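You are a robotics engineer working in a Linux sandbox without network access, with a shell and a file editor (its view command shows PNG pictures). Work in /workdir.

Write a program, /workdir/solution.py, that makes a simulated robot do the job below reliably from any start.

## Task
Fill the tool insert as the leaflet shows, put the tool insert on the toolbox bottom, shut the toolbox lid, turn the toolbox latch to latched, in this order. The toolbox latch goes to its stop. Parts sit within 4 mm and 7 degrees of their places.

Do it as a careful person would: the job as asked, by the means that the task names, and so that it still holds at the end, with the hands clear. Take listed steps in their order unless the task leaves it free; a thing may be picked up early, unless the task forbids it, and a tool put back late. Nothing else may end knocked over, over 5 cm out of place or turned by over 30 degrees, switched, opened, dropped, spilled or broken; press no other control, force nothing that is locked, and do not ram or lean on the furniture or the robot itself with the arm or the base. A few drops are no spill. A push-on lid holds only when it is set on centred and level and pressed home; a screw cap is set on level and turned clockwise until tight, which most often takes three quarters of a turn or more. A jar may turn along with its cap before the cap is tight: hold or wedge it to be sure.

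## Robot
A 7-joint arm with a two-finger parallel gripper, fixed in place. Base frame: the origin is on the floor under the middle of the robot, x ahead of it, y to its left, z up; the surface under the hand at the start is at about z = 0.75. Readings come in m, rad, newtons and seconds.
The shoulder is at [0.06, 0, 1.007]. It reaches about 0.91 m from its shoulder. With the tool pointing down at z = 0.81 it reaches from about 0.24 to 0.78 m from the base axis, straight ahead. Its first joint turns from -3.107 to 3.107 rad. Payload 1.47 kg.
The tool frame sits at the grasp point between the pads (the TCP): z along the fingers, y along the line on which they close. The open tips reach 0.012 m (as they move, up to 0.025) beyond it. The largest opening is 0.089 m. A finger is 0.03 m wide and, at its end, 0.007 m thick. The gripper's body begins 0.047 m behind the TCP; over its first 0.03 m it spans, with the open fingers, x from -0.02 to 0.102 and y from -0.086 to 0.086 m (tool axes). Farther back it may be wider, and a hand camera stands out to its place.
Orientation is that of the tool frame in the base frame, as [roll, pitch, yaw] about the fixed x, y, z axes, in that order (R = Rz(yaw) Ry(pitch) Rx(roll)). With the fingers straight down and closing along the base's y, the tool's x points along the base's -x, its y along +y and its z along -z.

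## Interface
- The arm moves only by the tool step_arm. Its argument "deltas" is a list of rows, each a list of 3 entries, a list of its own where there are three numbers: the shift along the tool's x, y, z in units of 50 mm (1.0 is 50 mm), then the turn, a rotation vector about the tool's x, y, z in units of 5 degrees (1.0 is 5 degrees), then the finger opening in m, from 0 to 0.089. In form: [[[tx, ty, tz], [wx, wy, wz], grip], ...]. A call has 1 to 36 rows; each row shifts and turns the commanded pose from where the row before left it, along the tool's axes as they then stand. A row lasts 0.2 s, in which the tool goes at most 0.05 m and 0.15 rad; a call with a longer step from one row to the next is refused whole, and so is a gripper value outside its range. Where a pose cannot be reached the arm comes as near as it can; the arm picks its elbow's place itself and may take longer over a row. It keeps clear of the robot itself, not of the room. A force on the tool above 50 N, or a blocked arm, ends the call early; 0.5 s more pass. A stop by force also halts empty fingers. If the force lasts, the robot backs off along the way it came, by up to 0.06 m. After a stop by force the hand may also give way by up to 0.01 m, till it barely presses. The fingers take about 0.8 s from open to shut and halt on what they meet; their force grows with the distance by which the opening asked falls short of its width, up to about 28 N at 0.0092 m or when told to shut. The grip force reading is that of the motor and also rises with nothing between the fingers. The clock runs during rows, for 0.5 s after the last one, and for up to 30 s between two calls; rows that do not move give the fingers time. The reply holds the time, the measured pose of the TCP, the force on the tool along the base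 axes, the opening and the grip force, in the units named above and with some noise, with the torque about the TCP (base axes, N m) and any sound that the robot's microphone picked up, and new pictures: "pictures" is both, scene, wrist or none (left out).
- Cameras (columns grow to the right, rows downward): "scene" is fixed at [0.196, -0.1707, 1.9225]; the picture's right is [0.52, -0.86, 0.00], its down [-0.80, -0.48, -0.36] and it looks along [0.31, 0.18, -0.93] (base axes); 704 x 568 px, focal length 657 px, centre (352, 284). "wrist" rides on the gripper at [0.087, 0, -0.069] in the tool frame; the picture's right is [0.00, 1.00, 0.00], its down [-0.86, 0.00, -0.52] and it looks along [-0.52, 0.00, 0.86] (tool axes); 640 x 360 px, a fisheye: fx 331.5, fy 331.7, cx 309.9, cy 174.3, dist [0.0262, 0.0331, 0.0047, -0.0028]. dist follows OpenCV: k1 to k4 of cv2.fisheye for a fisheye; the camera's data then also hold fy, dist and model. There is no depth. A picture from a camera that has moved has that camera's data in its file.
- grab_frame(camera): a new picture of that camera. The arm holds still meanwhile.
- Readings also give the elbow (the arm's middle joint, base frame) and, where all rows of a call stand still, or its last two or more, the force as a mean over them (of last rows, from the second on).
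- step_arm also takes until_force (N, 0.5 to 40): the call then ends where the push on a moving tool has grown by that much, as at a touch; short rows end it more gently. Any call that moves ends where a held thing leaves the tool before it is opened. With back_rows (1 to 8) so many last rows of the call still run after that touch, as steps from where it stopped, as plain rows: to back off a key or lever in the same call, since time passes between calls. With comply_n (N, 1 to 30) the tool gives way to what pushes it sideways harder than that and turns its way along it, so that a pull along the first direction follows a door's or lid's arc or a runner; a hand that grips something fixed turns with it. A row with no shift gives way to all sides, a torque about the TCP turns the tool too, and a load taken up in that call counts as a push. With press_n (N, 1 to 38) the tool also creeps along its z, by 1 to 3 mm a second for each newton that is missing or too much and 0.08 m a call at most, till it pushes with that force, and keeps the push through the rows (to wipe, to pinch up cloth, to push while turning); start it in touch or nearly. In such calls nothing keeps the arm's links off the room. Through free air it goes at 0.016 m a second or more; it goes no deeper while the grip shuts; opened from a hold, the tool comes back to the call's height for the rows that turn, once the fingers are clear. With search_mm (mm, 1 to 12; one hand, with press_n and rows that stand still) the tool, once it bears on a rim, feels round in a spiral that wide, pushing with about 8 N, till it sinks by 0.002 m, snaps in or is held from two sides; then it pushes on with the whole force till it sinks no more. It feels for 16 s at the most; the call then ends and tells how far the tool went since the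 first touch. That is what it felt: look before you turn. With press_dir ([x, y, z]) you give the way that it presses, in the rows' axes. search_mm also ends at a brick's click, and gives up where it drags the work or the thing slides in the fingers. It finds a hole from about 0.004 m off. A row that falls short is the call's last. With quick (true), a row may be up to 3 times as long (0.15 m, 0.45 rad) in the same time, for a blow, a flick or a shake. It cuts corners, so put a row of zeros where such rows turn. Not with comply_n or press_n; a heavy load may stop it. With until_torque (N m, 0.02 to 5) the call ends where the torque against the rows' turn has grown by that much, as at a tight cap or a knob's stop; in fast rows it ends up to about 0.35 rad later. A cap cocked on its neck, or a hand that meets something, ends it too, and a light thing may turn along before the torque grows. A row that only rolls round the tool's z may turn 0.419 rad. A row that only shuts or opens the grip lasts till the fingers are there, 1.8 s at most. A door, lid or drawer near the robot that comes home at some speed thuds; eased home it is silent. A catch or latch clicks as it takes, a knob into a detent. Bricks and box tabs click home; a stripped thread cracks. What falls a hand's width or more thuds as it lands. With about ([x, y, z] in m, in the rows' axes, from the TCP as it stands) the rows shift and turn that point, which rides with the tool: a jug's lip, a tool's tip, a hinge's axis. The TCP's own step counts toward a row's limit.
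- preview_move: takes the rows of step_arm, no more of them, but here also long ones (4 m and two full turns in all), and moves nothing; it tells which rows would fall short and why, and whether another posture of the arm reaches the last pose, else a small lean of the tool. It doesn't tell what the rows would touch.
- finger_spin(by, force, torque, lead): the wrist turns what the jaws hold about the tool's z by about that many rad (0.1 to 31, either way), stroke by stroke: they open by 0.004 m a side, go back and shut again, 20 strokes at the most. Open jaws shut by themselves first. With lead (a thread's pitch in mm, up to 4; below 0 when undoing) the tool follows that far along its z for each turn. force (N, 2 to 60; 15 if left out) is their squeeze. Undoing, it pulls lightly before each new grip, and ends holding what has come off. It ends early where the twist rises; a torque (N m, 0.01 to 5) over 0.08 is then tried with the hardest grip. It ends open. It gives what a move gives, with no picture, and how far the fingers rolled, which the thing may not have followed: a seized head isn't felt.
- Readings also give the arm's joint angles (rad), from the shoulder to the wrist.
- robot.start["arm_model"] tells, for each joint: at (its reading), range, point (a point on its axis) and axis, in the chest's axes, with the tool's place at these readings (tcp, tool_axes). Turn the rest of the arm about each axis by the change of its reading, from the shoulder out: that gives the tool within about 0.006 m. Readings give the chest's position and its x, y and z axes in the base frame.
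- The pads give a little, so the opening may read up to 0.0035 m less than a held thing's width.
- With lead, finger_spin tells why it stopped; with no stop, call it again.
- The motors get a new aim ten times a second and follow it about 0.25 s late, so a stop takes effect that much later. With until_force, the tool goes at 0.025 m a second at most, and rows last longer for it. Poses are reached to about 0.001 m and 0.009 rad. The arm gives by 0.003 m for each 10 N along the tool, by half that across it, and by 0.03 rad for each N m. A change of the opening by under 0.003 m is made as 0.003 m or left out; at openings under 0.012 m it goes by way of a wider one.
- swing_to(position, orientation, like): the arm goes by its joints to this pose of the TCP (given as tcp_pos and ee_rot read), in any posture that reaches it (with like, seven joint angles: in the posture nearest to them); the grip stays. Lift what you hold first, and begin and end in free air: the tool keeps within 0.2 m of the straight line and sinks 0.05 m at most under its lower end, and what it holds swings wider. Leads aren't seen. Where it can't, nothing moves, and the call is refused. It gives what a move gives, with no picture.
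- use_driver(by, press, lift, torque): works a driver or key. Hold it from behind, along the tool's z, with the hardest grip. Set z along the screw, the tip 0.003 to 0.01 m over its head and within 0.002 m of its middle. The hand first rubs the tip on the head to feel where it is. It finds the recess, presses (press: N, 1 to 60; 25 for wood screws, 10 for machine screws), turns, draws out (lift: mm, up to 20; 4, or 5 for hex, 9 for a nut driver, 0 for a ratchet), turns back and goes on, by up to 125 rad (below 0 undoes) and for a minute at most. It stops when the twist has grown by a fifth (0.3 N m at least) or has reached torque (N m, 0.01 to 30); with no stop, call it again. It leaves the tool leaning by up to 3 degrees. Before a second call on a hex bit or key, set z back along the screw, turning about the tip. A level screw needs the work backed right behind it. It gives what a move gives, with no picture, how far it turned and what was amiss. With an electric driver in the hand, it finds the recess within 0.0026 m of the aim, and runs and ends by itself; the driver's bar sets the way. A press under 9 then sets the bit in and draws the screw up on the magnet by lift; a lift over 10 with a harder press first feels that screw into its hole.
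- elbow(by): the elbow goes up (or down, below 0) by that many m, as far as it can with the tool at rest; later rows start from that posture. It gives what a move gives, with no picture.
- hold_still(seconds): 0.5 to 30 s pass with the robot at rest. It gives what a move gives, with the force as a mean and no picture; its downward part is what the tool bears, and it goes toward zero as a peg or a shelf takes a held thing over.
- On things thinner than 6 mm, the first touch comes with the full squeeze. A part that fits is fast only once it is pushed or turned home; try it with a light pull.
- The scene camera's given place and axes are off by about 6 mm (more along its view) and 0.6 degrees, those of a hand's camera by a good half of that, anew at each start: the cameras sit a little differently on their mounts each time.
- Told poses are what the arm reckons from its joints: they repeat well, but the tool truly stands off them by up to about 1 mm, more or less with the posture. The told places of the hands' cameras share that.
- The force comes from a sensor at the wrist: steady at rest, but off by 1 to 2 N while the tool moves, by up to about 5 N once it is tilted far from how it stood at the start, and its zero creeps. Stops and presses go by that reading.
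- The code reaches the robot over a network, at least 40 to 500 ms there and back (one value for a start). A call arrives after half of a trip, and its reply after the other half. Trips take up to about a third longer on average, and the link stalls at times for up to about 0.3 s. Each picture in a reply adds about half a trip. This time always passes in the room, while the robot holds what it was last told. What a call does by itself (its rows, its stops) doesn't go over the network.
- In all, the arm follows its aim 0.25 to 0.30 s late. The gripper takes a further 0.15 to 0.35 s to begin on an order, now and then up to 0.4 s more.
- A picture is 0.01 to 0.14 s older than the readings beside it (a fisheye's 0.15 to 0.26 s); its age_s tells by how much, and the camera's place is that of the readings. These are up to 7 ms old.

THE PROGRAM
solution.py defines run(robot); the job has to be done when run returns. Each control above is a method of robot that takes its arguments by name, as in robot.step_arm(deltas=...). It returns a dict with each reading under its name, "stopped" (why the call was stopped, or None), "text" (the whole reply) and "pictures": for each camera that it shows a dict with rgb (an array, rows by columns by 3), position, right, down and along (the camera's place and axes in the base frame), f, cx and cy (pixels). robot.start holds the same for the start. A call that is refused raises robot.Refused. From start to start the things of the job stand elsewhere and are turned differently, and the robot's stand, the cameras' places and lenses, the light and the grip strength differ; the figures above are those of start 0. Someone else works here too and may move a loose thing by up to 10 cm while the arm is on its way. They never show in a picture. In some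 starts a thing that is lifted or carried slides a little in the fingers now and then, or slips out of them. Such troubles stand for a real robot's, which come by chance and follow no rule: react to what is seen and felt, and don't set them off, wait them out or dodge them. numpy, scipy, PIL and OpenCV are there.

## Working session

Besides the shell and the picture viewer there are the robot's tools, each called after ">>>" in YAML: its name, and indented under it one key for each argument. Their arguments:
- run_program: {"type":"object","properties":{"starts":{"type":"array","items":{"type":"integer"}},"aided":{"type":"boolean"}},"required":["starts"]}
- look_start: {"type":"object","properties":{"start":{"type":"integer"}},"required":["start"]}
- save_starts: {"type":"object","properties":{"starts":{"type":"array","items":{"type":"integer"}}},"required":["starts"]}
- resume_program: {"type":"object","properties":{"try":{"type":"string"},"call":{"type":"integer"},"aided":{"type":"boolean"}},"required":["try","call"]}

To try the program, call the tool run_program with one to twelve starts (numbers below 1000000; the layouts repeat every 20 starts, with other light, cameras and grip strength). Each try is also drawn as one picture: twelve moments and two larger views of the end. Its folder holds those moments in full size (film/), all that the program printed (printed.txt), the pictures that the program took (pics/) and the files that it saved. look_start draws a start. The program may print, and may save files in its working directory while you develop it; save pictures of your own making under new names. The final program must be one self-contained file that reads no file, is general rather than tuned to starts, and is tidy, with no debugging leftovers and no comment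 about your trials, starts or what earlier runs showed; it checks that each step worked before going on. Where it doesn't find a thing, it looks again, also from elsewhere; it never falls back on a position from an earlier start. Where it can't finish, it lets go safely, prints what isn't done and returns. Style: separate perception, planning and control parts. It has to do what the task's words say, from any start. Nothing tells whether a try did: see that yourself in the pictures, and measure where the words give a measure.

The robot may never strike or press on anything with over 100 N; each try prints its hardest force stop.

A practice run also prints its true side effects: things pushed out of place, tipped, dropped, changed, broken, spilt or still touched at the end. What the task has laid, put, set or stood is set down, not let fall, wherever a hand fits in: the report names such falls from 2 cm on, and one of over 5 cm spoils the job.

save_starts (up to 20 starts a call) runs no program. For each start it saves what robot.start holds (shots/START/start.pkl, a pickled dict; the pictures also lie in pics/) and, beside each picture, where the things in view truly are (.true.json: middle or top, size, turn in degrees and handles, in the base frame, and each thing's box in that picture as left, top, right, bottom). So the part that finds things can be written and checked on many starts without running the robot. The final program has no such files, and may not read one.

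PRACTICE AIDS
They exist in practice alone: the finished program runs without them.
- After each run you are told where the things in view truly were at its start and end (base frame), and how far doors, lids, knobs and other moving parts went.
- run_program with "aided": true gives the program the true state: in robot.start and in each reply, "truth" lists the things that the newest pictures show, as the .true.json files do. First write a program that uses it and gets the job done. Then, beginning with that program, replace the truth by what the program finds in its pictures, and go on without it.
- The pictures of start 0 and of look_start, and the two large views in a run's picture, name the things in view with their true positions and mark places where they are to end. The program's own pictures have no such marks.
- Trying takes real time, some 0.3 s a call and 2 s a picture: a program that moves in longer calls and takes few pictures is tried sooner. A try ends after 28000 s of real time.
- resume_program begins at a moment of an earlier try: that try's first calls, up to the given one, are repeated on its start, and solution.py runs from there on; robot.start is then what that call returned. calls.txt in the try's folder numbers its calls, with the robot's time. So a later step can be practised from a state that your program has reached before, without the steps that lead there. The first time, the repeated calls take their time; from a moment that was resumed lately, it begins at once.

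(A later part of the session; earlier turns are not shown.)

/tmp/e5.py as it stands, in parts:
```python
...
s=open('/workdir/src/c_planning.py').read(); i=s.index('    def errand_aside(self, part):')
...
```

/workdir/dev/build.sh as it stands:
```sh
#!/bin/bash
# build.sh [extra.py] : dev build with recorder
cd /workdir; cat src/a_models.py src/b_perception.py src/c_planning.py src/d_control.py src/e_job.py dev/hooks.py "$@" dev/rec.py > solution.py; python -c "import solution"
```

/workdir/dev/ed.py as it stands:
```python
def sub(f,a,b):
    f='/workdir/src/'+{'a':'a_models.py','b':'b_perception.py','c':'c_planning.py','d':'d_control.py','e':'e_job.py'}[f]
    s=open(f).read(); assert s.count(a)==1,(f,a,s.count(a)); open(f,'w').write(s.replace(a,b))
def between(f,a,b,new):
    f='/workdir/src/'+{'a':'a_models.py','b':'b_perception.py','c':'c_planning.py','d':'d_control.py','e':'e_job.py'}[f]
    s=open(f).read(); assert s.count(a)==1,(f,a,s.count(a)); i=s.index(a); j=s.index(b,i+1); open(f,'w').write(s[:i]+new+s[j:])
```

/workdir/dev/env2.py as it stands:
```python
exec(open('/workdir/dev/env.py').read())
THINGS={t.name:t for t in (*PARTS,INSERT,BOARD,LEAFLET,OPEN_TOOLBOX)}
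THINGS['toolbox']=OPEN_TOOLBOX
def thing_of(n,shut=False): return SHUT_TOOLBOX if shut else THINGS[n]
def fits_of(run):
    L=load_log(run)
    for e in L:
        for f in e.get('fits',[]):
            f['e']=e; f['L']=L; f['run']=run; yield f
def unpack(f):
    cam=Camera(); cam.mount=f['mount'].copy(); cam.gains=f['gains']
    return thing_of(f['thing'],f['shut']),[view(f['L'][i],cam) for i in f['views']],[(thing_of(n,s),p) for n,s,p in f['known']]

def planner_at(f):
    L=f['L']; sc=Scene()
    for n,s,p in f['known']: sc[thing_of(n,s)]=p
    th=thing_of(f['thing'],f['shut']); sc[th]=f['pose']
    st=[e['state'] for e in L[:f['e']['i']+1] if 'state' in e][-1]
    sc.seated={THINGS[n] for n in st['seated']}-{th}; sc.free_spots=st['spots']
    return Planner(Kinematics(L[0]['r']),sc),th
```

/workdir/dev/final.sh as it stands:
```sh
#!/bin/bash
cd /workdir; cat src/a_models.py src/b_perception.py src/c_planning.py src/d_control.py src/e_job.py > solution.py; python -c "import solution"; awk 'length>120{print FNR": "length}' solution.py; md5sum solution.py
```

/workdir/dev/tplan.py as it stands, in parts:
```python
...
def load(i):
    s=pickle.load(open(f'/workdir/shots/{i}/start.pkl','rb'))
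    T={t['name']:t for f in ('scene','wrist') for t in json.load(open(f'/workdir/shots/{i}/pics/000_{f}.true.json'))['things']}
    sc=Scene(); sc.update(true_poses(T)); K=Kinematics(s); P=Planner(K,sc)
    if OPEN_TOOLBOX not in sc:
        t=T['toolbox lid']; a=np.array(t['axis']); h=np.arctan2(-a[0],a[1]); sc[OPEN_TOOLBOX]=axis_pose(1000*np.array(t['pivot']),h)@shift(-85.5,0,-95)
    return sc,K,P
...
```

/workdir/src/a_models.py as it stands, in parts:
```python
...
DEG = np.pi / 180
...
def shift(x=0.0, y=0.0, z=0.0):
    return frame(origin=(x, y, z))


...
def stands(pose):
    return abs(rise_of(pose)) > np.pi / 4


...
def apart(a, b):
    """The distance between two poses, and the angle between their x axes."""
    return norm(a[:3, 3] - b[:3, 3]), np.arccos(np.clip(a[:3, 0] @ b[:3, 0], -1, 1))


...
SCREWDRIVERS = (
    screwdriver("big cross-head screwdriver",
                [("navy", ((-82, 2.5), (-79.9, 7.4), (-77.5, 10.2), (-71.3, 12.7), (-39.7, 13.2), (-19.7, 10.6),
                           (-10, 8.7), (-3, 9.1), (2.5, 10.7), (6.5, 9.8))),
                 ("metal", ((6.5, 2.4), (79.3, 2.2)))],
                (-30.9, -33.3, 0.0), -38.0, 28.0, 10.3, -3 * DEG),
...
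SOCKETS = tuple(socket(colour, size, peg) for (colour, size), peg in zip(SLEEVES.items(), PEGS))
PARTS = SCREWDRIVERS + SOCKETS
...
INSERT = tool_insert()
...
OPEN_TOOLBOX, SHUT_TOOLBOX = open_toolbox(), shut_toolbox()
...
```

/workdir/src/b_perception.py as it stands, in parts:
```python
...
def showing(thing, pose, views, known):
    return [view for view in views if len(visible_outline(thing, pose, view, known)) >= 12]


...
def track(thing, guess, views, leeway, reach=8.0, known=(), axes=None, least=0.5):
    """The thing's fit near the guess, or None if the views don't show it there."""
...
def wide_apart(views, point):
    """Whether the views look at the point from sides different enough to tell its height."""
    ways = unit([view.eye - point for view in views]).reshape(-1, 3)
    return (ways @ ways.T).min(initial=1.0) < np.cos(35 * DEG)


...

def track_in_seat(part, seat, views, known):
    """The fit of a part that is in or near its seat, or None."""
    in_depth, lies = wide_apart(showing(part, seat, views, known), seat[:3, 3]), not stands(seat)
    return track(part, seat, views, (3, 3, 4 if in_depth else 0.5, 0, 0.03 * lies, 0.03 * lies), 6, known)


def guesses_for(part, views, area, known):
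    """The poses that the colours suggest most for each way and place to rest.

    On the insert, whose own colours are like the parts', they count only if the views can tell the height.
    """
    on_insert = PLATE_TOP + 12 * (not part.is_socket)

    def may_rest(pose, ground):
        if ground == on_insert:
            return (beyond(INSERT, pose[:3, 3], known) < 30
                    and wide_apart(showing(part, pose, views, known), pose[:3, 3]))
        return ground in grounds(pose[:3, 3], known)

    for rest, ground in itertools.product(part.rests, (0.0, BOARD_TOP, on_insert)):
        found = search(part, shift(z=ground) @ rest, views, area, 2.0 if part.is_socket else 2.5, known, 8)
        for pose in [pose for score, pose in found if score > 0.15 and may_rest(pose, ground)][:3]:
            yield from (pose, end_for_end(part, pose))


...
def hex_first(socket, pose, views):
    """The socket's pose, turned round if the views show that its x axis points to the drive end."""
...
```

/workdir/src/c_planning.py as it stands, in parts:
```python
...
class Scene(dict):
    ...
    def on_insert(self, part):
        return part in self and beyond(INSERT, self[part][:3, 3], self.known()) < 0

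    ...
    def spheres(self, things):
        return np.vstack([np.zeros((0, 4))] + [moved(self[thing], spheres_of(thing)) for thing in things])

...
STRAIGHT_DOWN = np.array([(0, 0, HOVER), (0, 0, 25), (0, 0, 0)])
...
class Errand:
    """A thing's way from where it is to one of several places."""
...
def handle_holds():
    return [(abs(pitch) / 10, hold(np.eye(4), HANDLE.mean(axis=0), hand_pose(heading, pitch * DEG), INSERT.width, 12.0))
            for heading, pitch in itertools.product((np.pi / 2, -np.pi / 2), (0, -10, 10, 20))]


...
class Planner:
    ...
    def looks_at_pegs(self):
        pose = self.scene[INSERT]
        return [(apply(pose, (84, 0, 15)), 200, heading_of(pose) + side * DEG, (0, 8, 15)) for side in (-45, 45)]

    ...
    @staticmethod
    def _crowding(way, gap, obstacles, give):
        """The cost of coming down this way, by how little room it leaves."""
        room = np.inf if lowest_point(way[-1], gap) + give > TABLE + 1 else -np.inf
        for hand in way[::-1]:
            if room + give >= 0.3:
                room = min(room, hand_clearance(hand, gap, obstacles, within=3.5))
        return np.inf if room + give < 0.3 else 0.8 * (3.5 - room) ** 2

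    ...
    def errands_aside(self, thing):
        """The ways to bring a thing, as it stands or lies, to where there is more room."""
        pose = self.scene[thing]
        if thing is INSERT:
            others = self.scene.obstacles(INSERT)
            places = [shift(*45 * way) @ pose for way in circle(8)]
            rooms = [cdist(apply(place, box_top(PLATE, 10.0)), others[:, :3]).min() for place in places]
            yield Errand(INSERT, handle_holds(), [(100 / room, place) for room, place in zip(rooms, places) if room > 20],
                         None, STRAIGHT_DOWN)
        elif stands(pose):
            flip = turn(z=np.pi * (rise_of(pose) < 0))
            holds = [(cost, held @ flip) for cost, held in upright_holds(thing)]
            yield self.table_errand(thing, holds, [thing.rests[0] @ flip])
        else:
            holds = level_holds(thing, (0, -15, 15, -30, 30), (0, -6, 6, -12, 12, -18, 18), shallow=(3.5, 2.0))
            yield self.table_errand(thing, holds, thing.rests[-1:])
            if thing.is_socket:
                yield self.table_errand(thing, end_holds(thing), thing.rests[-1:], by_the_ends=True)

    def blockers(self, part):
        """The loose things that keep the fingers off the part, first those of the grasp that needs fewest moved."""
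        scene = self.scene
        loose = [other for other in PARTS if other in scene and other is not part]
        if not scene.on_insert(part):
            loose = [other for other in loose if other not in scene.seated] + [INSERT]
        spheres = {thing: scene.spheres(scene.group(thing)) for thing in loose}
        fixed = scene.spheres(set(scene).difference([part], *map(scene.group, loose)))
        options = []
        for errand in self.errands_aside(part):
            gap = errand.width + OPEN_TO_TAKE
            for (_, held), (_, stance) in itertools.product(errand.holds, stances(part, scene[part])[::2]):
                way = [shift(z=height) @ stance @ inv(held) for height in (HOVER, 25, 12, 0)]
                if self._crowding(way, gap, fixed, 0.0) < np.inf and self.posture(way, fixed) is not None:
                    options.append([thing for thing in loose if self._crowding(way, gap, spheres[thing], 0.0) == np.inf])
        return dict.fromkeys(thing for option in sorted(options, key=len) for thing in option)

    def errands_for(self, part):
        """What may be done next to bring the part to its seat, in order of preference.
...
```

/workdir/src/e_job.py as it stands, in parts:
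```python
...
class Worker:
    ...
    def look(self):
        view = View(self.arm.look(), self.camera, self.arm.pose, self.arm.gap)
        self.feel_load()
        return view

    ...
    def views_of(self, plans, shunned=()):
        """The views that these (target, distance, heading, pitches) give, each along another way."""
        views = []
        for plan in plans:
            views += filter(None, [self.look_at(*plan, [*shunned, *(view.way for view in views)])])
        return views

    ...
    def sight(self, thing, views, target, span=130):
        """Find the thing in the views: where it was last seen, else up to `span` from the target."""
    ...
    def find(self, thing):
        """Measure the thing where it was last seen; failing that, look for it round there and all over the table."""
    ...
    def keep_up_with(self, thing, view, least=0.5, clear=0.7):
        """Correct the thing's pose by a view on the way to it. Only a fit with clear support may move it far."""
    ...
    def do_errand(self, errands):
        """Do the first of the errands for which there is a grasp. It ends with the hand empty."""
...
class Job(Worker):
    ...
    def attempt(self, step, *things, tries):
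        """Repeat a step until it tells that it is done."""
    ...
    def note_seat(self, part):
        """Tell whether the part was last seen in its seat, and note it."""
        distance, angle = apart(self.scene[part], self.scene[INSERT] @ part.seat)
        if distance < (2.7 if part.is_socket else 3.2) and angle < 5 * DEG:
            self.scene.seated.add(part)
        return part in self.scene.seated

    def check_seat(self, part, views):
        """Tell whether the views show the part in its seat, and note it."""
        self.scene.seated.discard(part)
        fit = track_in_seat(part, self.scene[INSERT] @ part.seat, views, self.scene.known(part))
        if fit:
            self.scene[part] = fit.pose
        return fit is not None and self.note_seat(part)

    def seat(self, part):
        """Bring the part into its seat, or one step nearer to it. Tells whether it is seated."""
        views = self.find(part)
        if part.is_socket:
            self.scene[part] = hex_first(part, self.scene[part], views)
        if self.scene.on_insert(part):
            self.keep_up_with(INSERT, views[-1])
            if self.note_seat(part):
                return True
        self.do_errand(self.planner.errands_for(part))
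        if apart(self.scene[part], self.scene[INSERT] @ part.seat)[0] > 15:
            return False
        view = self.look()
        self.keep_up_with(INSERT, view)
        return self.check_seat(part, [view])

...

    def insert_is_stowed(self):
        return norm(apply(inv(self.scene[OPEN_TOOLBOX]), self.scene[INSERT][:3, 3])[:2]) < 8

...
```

View /workdir/v/a.png

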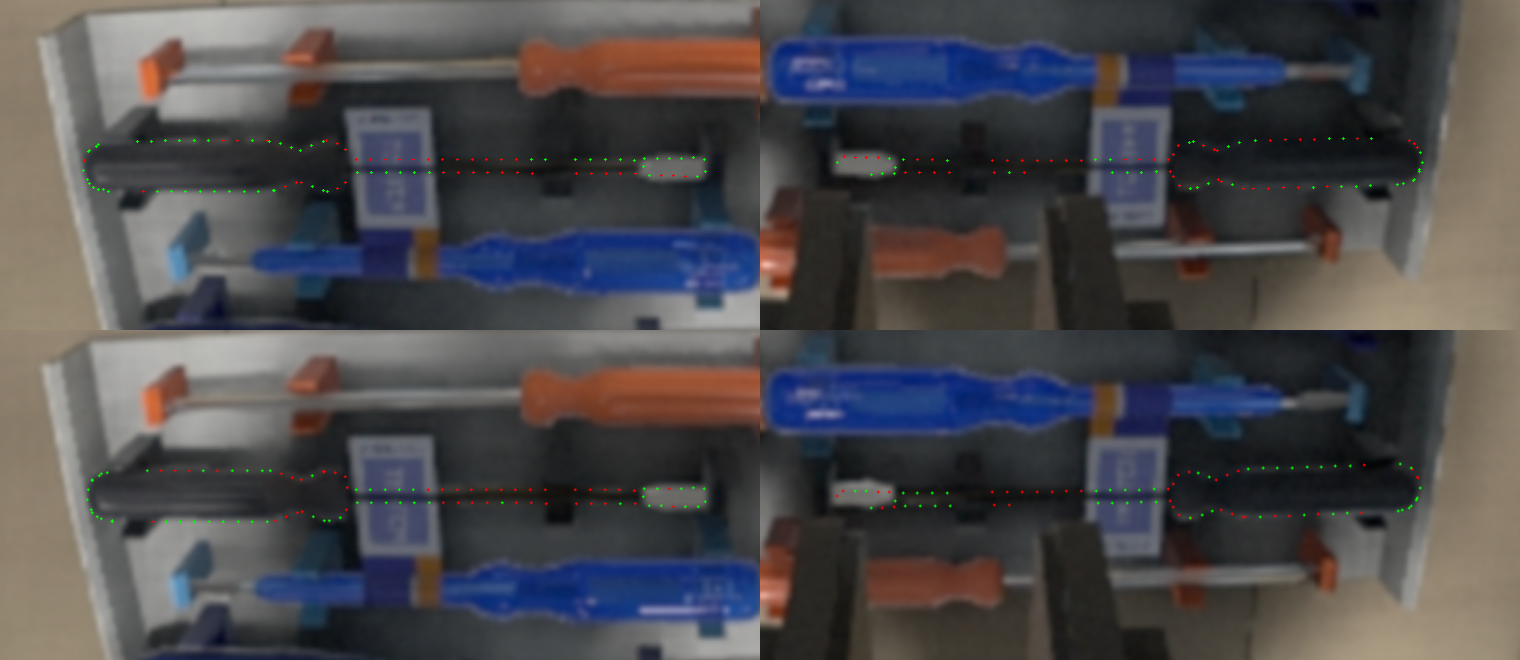

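```bash
cd /workdir && cat dev/env2.py | sed -n 5,40p; cat > dev/w3.py <<'E'
exec(open('/workdir/dev/env2.py').read())
import glob,collections,pickle
rng=np.random.default_rng(0); out=[]
runs=[r[14:] for r in sorted(glob.glob('/workdir/runs/02[345]_*'))][int(sys.argv[1])::2]
def rate(th,seat,V,K):
    in_depth, lies = wide_apart(showing(th, seat, V, K), seat[:3, 3]), not stands(seat)
    f=track(th, seat, V, (3, 3, 4 if in_depth else 0.5, 0, 0.03 * lies, 0.03 * lies), 6, K, least=0.0)
    if f is None: return None
    d,a=apart(f.pose,seat)
    return dict(sup=f.support,col=f.colour,near=d<(2.7 if th.is_socket else 3.2) and a<5*DEG,pose=f.pose)
for run in runs:
    done=set()
    for f in fits_of(run):
        if f['who']!='track_in_seat': continue
        th,V,K=unpack(f); ins=[p for t,p in K if t is INSERT][0]; inbox=any(t is OPEN_TOOLBOX and norm((p-ins)[:2,3])<30 for t,p in K)
        kind='box' if inbox else len(V)
        r=rate(th,f['guess'],V,K)
        if r: out.append((run,f['e']['i'],th.name,kind,'pos',r))
        if r and r['near'] and rng.uniform()<0.6:
            a=rng.uniform(0,6.28); d=rng.uniform(5,9); n=rate(th,shift(d*np.cos(a),d*np.sin(a))@r['pose'],V,K)
            if n: out.append((run,f['e']['i'],th.name,kind,'off',n))
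        if kind==1:
            done.add(th)
            for o in [p for p in PARTS if p not in done][:2]:
                n=rate(o,ins@o.seat,V,[k for k in K if k[0] is not o]+[(th,f['pose'])])
                if n: out.append((run,f['e']['i'],o.name,kind,'empty',n))
pickle.dump(out,open('/workdir/v/w3_%s.pkl'%sys.argv[1],'wb'))
E
(for s in 0 1; do timeout 560 python dev/w3.py $s & done; wait); cat > dev/w4.py <<'E'
import pickle,collections,numpy as np
O=sum((pickle.load(open('/workdir/v/w3_%d.pkl'%i,'rb')) for i in (0,1)),[])
D=collections.defaultdict(list)
for run,i,n,k,c,r in O:
    if c=='pos' or r['near']: D[n[:10],str(k),c].append((round(100*np.mean(r['sup'])),round(100*min(r['sup'])),round(100*r['col']),run[9:]))
for k in sorted(D):
    a=sorted(D[k],reverse=k[2]!='pos'); print(k,len(a),[x[:3] for x in a[:6]])
E
python dev/w4.py
```

```text
def fits_of(run):
    L=load_log(run)
    for e in L:
        for f in e.get('fits',[]):
            f['e']=e; f['L']=L; f['run']=run; yield f
def unpack(f):
    cam=Camera(); cam.mount=f['mount'].copy(); cam.gains=f['gains']
    return thing_of(f['thing'],f['shut']),[view(f['L'][i],cam) for i in f['views']],[(thing_of(n,s),p) for n,s,p in f['known']]

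def planner_at(f):
    L=f['L']; sc=Scene()
    for n,s,p in f['known']: sc[thing_of(n,s)]=p
    th=thing_of(f['thing'],f['shut']); sc[th]=f['pose']
    st=[e['state'] for e in L[:f['e']['i']+1] if 'state' in e][-1]
    sc.seated={THINGS[n] for n in st['seated']}-{th}; sc.free_spots=st['spots']
    return Planner(Kinematics(L[0]['r']),sc),th
('big cross-', '1', 'empty') 3 [(91, 91, 0), (80, 80, 96), (52, 52, 0)]
('big cross-', '1', 'off') 8 [(54, 54, 88), (52, 52, 99), (45, 45, 80), (41, 41, 94), (41, 41, 90), (35, 35, 95)]
('big cross-', '1', 'pos') 24 [(83, 83, 89), (85, 85, 93), (85, 85, 94), (86, 86, 80), (86, 86, 96), (86, 86, 97)]
('big cross-', '2', 'off') 8 [(64, 47, 93), (62, 52, 85), (49, 46, 95), (47, 40, 96), (43, 38, 89), (42, 34, 92)]
('big cross-', '2', 'pos') 54 [(72, 65, 96), (72, 68, 97), (73, 72, 98), (75, 66, 92), (75, 67, 96), (76, 69, 88)]
('big cross-', 'box', 'off') 6 [(52, 52, 92), (49, 49, 81), (48, 48, 75), (42, 42, 79), (42, 42, 76), (41, 41, 79)]
('big cross-', 'box', 'pos') 24 [(65, 65, 98), (68, 68, 96), (77, 77, 99), (78, 78, 82), (78, 78, 98), (81, 81, 100)]
('green sock', '1', 'empty') 43 [(92, 92, 75), (78, 78, 60), (77, 77, 79), (77, 77, 70), (76, 76, 42), (55, 55, 0)]
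('green sock', '1', 'off') 9 [(46, 46, 75), (44, 44, 64), (41, 41, 73), (41, 41, 23), (40, 40, 90), (39, 39, 90)]
('green sock', '1', 'pos') 23 [(65, 65, 59), (70, 70, 64), (72, 72, 68), (76, 76, 62), (76, 76, 66), (79, 79, 55)]
('green sock', '2', 'off') 21 [(53, 41, 65), (52, 50, 88), (49, 47, 79), (48, 44, 84), (47, 33, 41), (46, 43, 87)]
('green sock', '2', 'pos') 54 [(75, 68, 82), (76, 68, 80), (76, 69, 80), (76, 73, 80), (76, 74, 68), (77, 75, 50)]
('green sock', 'box', 'off') 8 [(51, 51, 72), (49, 49, 92), (47, 47, 93), (43, 43, 91), (40, 40, 93), (34, 34, 65)]
('green sock', 'box', 'pos') 24 [(63, 63, 72), (72, 72, 29), (72, 72, 76), (76, 76, 76), (79, 79, 83), (80, 80, 78)]
('mains test', '1', 'empty') 45 [(52, 52, 25), (38, 38, 31), (34, 34, 25), (31, 31, 10), (30, 30, 17), (27, 27, 18)]
('mains test', '1', 'off') 4 [(46, 46, 48), (39, 39, 1), (29, 29, 76), (26, 26, 22)]
('mains test', '1', 'pos') 24 [(78, 78, 57), (86, 86, 57), (87, 87, 45), (87, 87, 58), (87, 87, 58), (88, 88, 43)]
('mains test', '2', 'off') 8 [(41, 37, 66), (38, 32, 68), (33, 27, 66), (32, 32, 41), (31, 28, 46), (30, 27, 55)]
('mains test', '2', 'pos') 54 [(88, 85, 71), (89, 85, 71), (89, 85, 71), (89, 87, 70), (89, 88, 74), (90, 86, 70)]
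('mains test', 'box', 'off') 1 [(34, 34, 64)]
('mains test', 'box', 'pos') 24 [(86, 86, 57), (86, 86, 58), (87, 87, 66), (88, 88, 67), (89, 89, 68), (90, 90, 69)]
('pink socke', '1', 'empty') 22 [(91, 91, 82), (82, 82, 76), (40, 40, 49), (36, 36, 70), (33, 33, 58), (29, 29, 77)]
('pink socke', '1', 'off') 9 [(52, 52, 68), (51, 51, 73), (48, 48, 74), (48, 48, 72), (47, 47, 77), (46, 46, 65)]
('pink socke', '1', 'pos') 23 [(55, 55, 52), (55, 55, 57), (57, 57, 62), (59, 59, 80), (61, 61, 69), (62, 62, 56)]
('pink socke', '2', 'off') 18 [(46, 45, 78), (46, 41, 75), (46, 41, 51), (44, 41, 87), (43, 41, 51), (42, 31, 70)]
('pink socke', '2', 'pos') 54 [(62, 61, 76), (63, 55, 72), (64, 63, 69), (65, 61, 75), (67, 67, 72), (68, 61, 70)]
('pink socke', 'box', 'off') 3 [(58, 58, 82), (55, 55, 91), (41, 41, 82)]
('pink socke', 'box', 'pos') 24 [(59, 59, 93), (69, 69, 87), (69, 69, 92), (73, 73, 86), (74, 74, 88), (75, 75, 68)]
('purple soc', '1', 'empty') 38 [(45, 45, 88), (33, 33, 87), (31, 31, 87), (30, 30, 85), (28, 28, 78), (27, 27, 87)]
('purple soc', '1', 'off') 7 [(49, 49, 82), (47, 47, 76), (47, 47, 52), (41, 41, 77), (36, 36, 48), (20, 20, 61)]
('purple soc', '1', 'pos') 24 [(70, 70, 59), (71, 71, 55), (71, 71, 71), (72, 72, 71), (74, 74, 53), (74, 74, 71)]
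('purple soc', '2', 'off') 6 [(44, 40, 80), (42, 39, 72), (38, 31, 73), (38, 31, 68), (36, 35, 59), (36, 30, 67)]
('purple soc', '2', 'pos') 54 [(56, 50, 74), (61, 52, 78), (63, 58, 73), (65, 61, 72), (67, 59, 70), (67, 63, 68)]
('purple soc', 'box', 'off') 2 [(54, 54, 53), (52, 52, 86)]
('purple soc', 'box', 'pos') 24 [(69, 69, 92), (73, 73, 92), (74, 74, 92), (75, 75, 91), (77, 77, 88), (77, 77, 95)]
('red socket', '1', 'empty') 9 [(35, 35, 68), (32, 32, 76), (29, 29, 86), (27, 27, 57), (24, 24, 86), (23, 23, 83)]
('red socket', '1', 'off') 14 [(59, 59, 89), (55, 55, 95), (49, 49, 94), (47, 47, 38), (46, 46, 39), (42, 42, 98)]
('red socket', '1', 'pos') 24 [(66, 66, 75), (68, 68, 77), (69, 69, 79), (69, 69, 80), (70, 70, 75), (71, 71, 66)]
('red socket', '2', 'off') 13 [(59, 51, 88), (54, 41, 95), (52, 38, 45), (48, 44, 94), (48, 38, 47), (47, 45, 88)]
('red socket', '2', 'pos') 54 [(72, 71, 78), (73, 70, 77), (75, 74, 73), (77, 70, 72), (77, 73, 78), (77, 76, 69)]
('red socket', 'box', 'off') 13 [(55, 55, 94), (54, 54, 89), (54, 54, 88), (52, 52, 85), (46, 46, 87), (45, 45, 86)]
('red socket', 'box', 'pos') 24 [(77, 77, 72), (81, 81, 40), (81, 81, 52), (81, 81, 65), (82, 82, 68), (84, 84, 69)]
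('slim cross', '1', 'empty') 46 [(53, 53, 0), (49, 49, 0), (42, 42, 62), (42, 42, 0), (35, 35, 49), (35, 35, 49)]
('slim cross', '1', 'off') 5 [(68, 68, 92), (37, 37, 0), (35, 35, 78), (34, 34, 2), (31, 31, 0)]
('slim cross', '1', 'pos') 24 [(77, 77, 84), (86, 86, 99), (87, 87, 85), (88, 88, 69), (88, 88, 79), (88, 88, 86)]
('slim cross', '2', 'off') 6 [(73, 72, 89), (65, 53, 91), (50, 48, 56), (48, 42, 48), (37, 24, 26), (33, 29, 19)]
('slim cross', '2', 'pos') 54 [(77, 69, 88), (82, 82, 97), (83, 70, 88), (84, 78, 88), (85, 76, 87), (85, 78, 81)]
('slim cross', 'box', 'off') 12 [(78, 78, 67), (74, 74, 66), (62, 62, 93), (62, 62, 72), (60, 60, 7), (60, 60, 6)]
('slim cross', 'box', 'pos') 24 [(78, 78, 65), (83, 83, 92), (84, 84, 77), (85, 85, 66), (86, 86, 78), (89, 89, 80)]
('slim flat ', '1', 'empty') 27 [(96, 96, 0), (88, 88, 0), (80, 80, 75), (19, 19, 0), (17, 17, 0), (15, 15, 17)]
('slim flat ', '1', 'off') 10 [(61, 61, 94), (45, 45, 100), (44, 44, 100), (38, 38, 100), (37, 37, 83), (37, 37, 83)]
('slim flat ', '1', 'pos') 24 [(67, 67, 100), (78, 78, 100), (79, 79, 99), (80, 80, 66), (80, 80, 95), (82, 82, 83)]
('slim flat ', '2', 'off') 18 [(54, 51, 76), (54, 45, 53), (51, 48, 97), (50, 47, 100), (49, 46, 100), (47, 46, 56)]
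('slim flat ', '2', 'pos') 54 [(50, 42, 100), (51, 50, 98), (53, 49, 100), (55, 53, 100), (56, 50, 100), (56, 53, 97)]
('slim flat ', 'box', 'off') 8 [(77, 77, 18), (63, 63, 97), (55, 55, 17), (34, 34, 12), (32, 32, 3), (31, 31, 57)]
('slim flat ', 'box', 'pos') 24 [(74, 74, 24), (76, 76, 33), (83, 83, 33), (84, 84, 60), (85, 85, 29), (85, 85, 50)]
('white sock', '1', 'empty') 26 [(39, 39, 98), (24, 24, 85), (23, 23, 71), (20, 20, 85), (20, 20, 83), (19, 19, 73)]
('white sock', '1', 'off') 10 [(56, 56, 95), (47, 47, 43), (41, 41, 90), (39, 39, 33), (39, 39, 16), (38, 38, 10)]
('white sock', '1', 'pos') 24 [(62, 62, 55), (66, 66, 78), (68, 68, 37), (69, 69, 23), (71, 71, 25), (71, 71, 59)]
('white sock', '2', 'off') 15 [(45, 44, 54), (44, 31, 80), (43, 35, 79), (43, 31, 68), (41, 36, 57), (41, 31, 77)]
('white sock', '2', 'pos') 54 [(63, 54, 72), (64, 51, 62), (70, 56, 70), (70, 62, 99), (70, 67, 98), (71, 58, 84)]
('white sock', 'box', 'off') 1 [(39, 39, 96)]
('white sock', 'box', 'pos') 24 [(64, 64, 51), (67, 67, 61), (67, 67, 97), (68, 68, 79), (70, 70, 67), (74, 74, 53)]
('yellow soc', '1', 'empty') 22 [(71, 71, 0), (57, 57, 0), (55, 55, 0), (53, 53, 0), (40, 40, 94), (38, 38, 92)]
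('yellow soc', '1', 'off') 11 [(51, 51, 44), (45, 45, 95), (42, 42, 69), (41, 41, 98), (38, 38, 96), (35, 35, 95)]
('yellow soc', '1', 'pos') 24 [(61, 61, 66), (63, 63, 74), (66, 66, 67), (67, 67, 72), (69, 69, 66), (70, 70, 66)]
('yellow soc', '2', 'off') 11 [(48, 41, 73), (46, 46, 22), (44, 44, 85), (41, 36, 81), (41, 36, 77), (41, 27, 71)]
('yellow soc', '2', 'pos') 54 [(69, 63, 65), (70, 68, 70), (73, 72, 74), (74, 72, 76), (74, 74, 73), (75, 69, 72)]
('yellow soc', 'box', 'off') 4 [(45, 45, 0), (27, 27, 50), (27, 27, 49), (17, 17, 0)]
('yellow soc', 'box', 'pos') 24 [(65, 65, 9), (69, 69, 0), (83, 83, 0), (85, 85, 0), (85, 85, 0), (85, 85, 0)]
```

```bash
cd /workdir && python - <<'E'
exec(open('/workdir/dev/ed.py').read())
between('b','def track_in_seat(','def guesses_for(','''def track_in_seat(part, seat, views, known):
    """The fit of a part that is in or near its seat, or None. A thin shaft may be lost in the shadows there."""
    in_depth, lies = wide_apart(showing(part, seat, views, known), seat[:3, 3]), not stands(seat)
    leeway = (3, 3, 4 if in_depth else 0.5, 0, 0.03 * lies, 0.03 * lies)
    fit = track(part, seat, views, leeway, 6, known, least=0.38 if lies else 0.45)
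    return fit if fit and np.mean(fit.support) >= (0.45 if lies else 0.5) else None


''')
between('e','    def seat(self, part):','    def insert_is_stowed(','''    def is_found_in_seat(self, part):
        """Find the part, wherever it is. Tell whether that is in its seat, and note it."""
        views = self.find(part)
        if part.is_socket:
            self.scene[part] = hex_first(part, self.scene[part], views)
        if not self.scene.on_insert(part):
            return False
        self.keep_up_with(INSERT, views[-1])
        return self.note_seat(part)

    def seat(self, part):
        """Bring the part into its seat, or one step nearer to it. Tells whether it is seated."""
        if self.is_found_in_seat(part):
            return True
        self.do_errand(self.planner.errands_for(part))
        if apart(self.scene[part], self.scene[INSERT] @ part.seat)[0] > 15:
            return False
        view = self.look()
        self.keep_up_with(INSERT, view)
        return self.check_seat(part, [view])

    def fill_insert(self):
        """Seat the parts, then any that had to make room for another, and check them all."""
        for part in PARTS * 2:
            if part not in self.scene.seated:
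                self.attempt(self.seat, part, tries=12)
        views = self.find(INSERT)
        for part in SCREWDRIVERS:
            self.check_seat(part, views)
        views = self.views_of(self.planner.looks_at_pegs())
        self.sight(INSERT, views, self.scene[INSERT][:3, 3], 40)
        for part in SOCKETS:
            self.check_seat(part, views)
        return all(part in self.scene.seated or self.is_found_in_seat(part) for part in PARTS)

''')
E
dev/final.sh; dev/build.sh; cp -r src src_old9
```

```text
1427: 122
1453: 121
4db84b7ecac7f929c5b3ba6c3139a3ba  solution.py
```

```bash
cd /workdir && python - <<'E'
exec(open('/workdir/dev/ed.py').read())
sub('c','''            yield Errand(INSERT, handle_holds(), [(100 / room, place) for room, place in zip(rooms, places) if room > 20],
                         None, STRAIGHT_DOWN)
''','''            places = [(100 / room, place) for room, place in zip(rooms, places) if room > 20]
            yield Errand(INSERT, handle_holds(), places, None, STRAIGHT_DOWN)
''')
sub('c','''                    options.append([thing for thing in loose if self._crowding(way, gap, spheres[thing], 0.0) == np.inf])
''','''                    options.append([thing for thing in loose if self._crowding(way, gap, spheres[thing]) == np.inf])
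''')
sub('c','self._crowding(way, gap, fixed, 0.0)','self._crowding(way, gap, fixed)')
sub('c','def _crowding(way, gap, obstacles, give):','def _crowding(way, gap, obstacles, give=0.0):')
E
dev/final.sh; dev/build.sh; rm -rf src_old9; cp -r src src_old9
```

```text
7231bb9e5bb97b61a86ece97f067df66  solution.py
```

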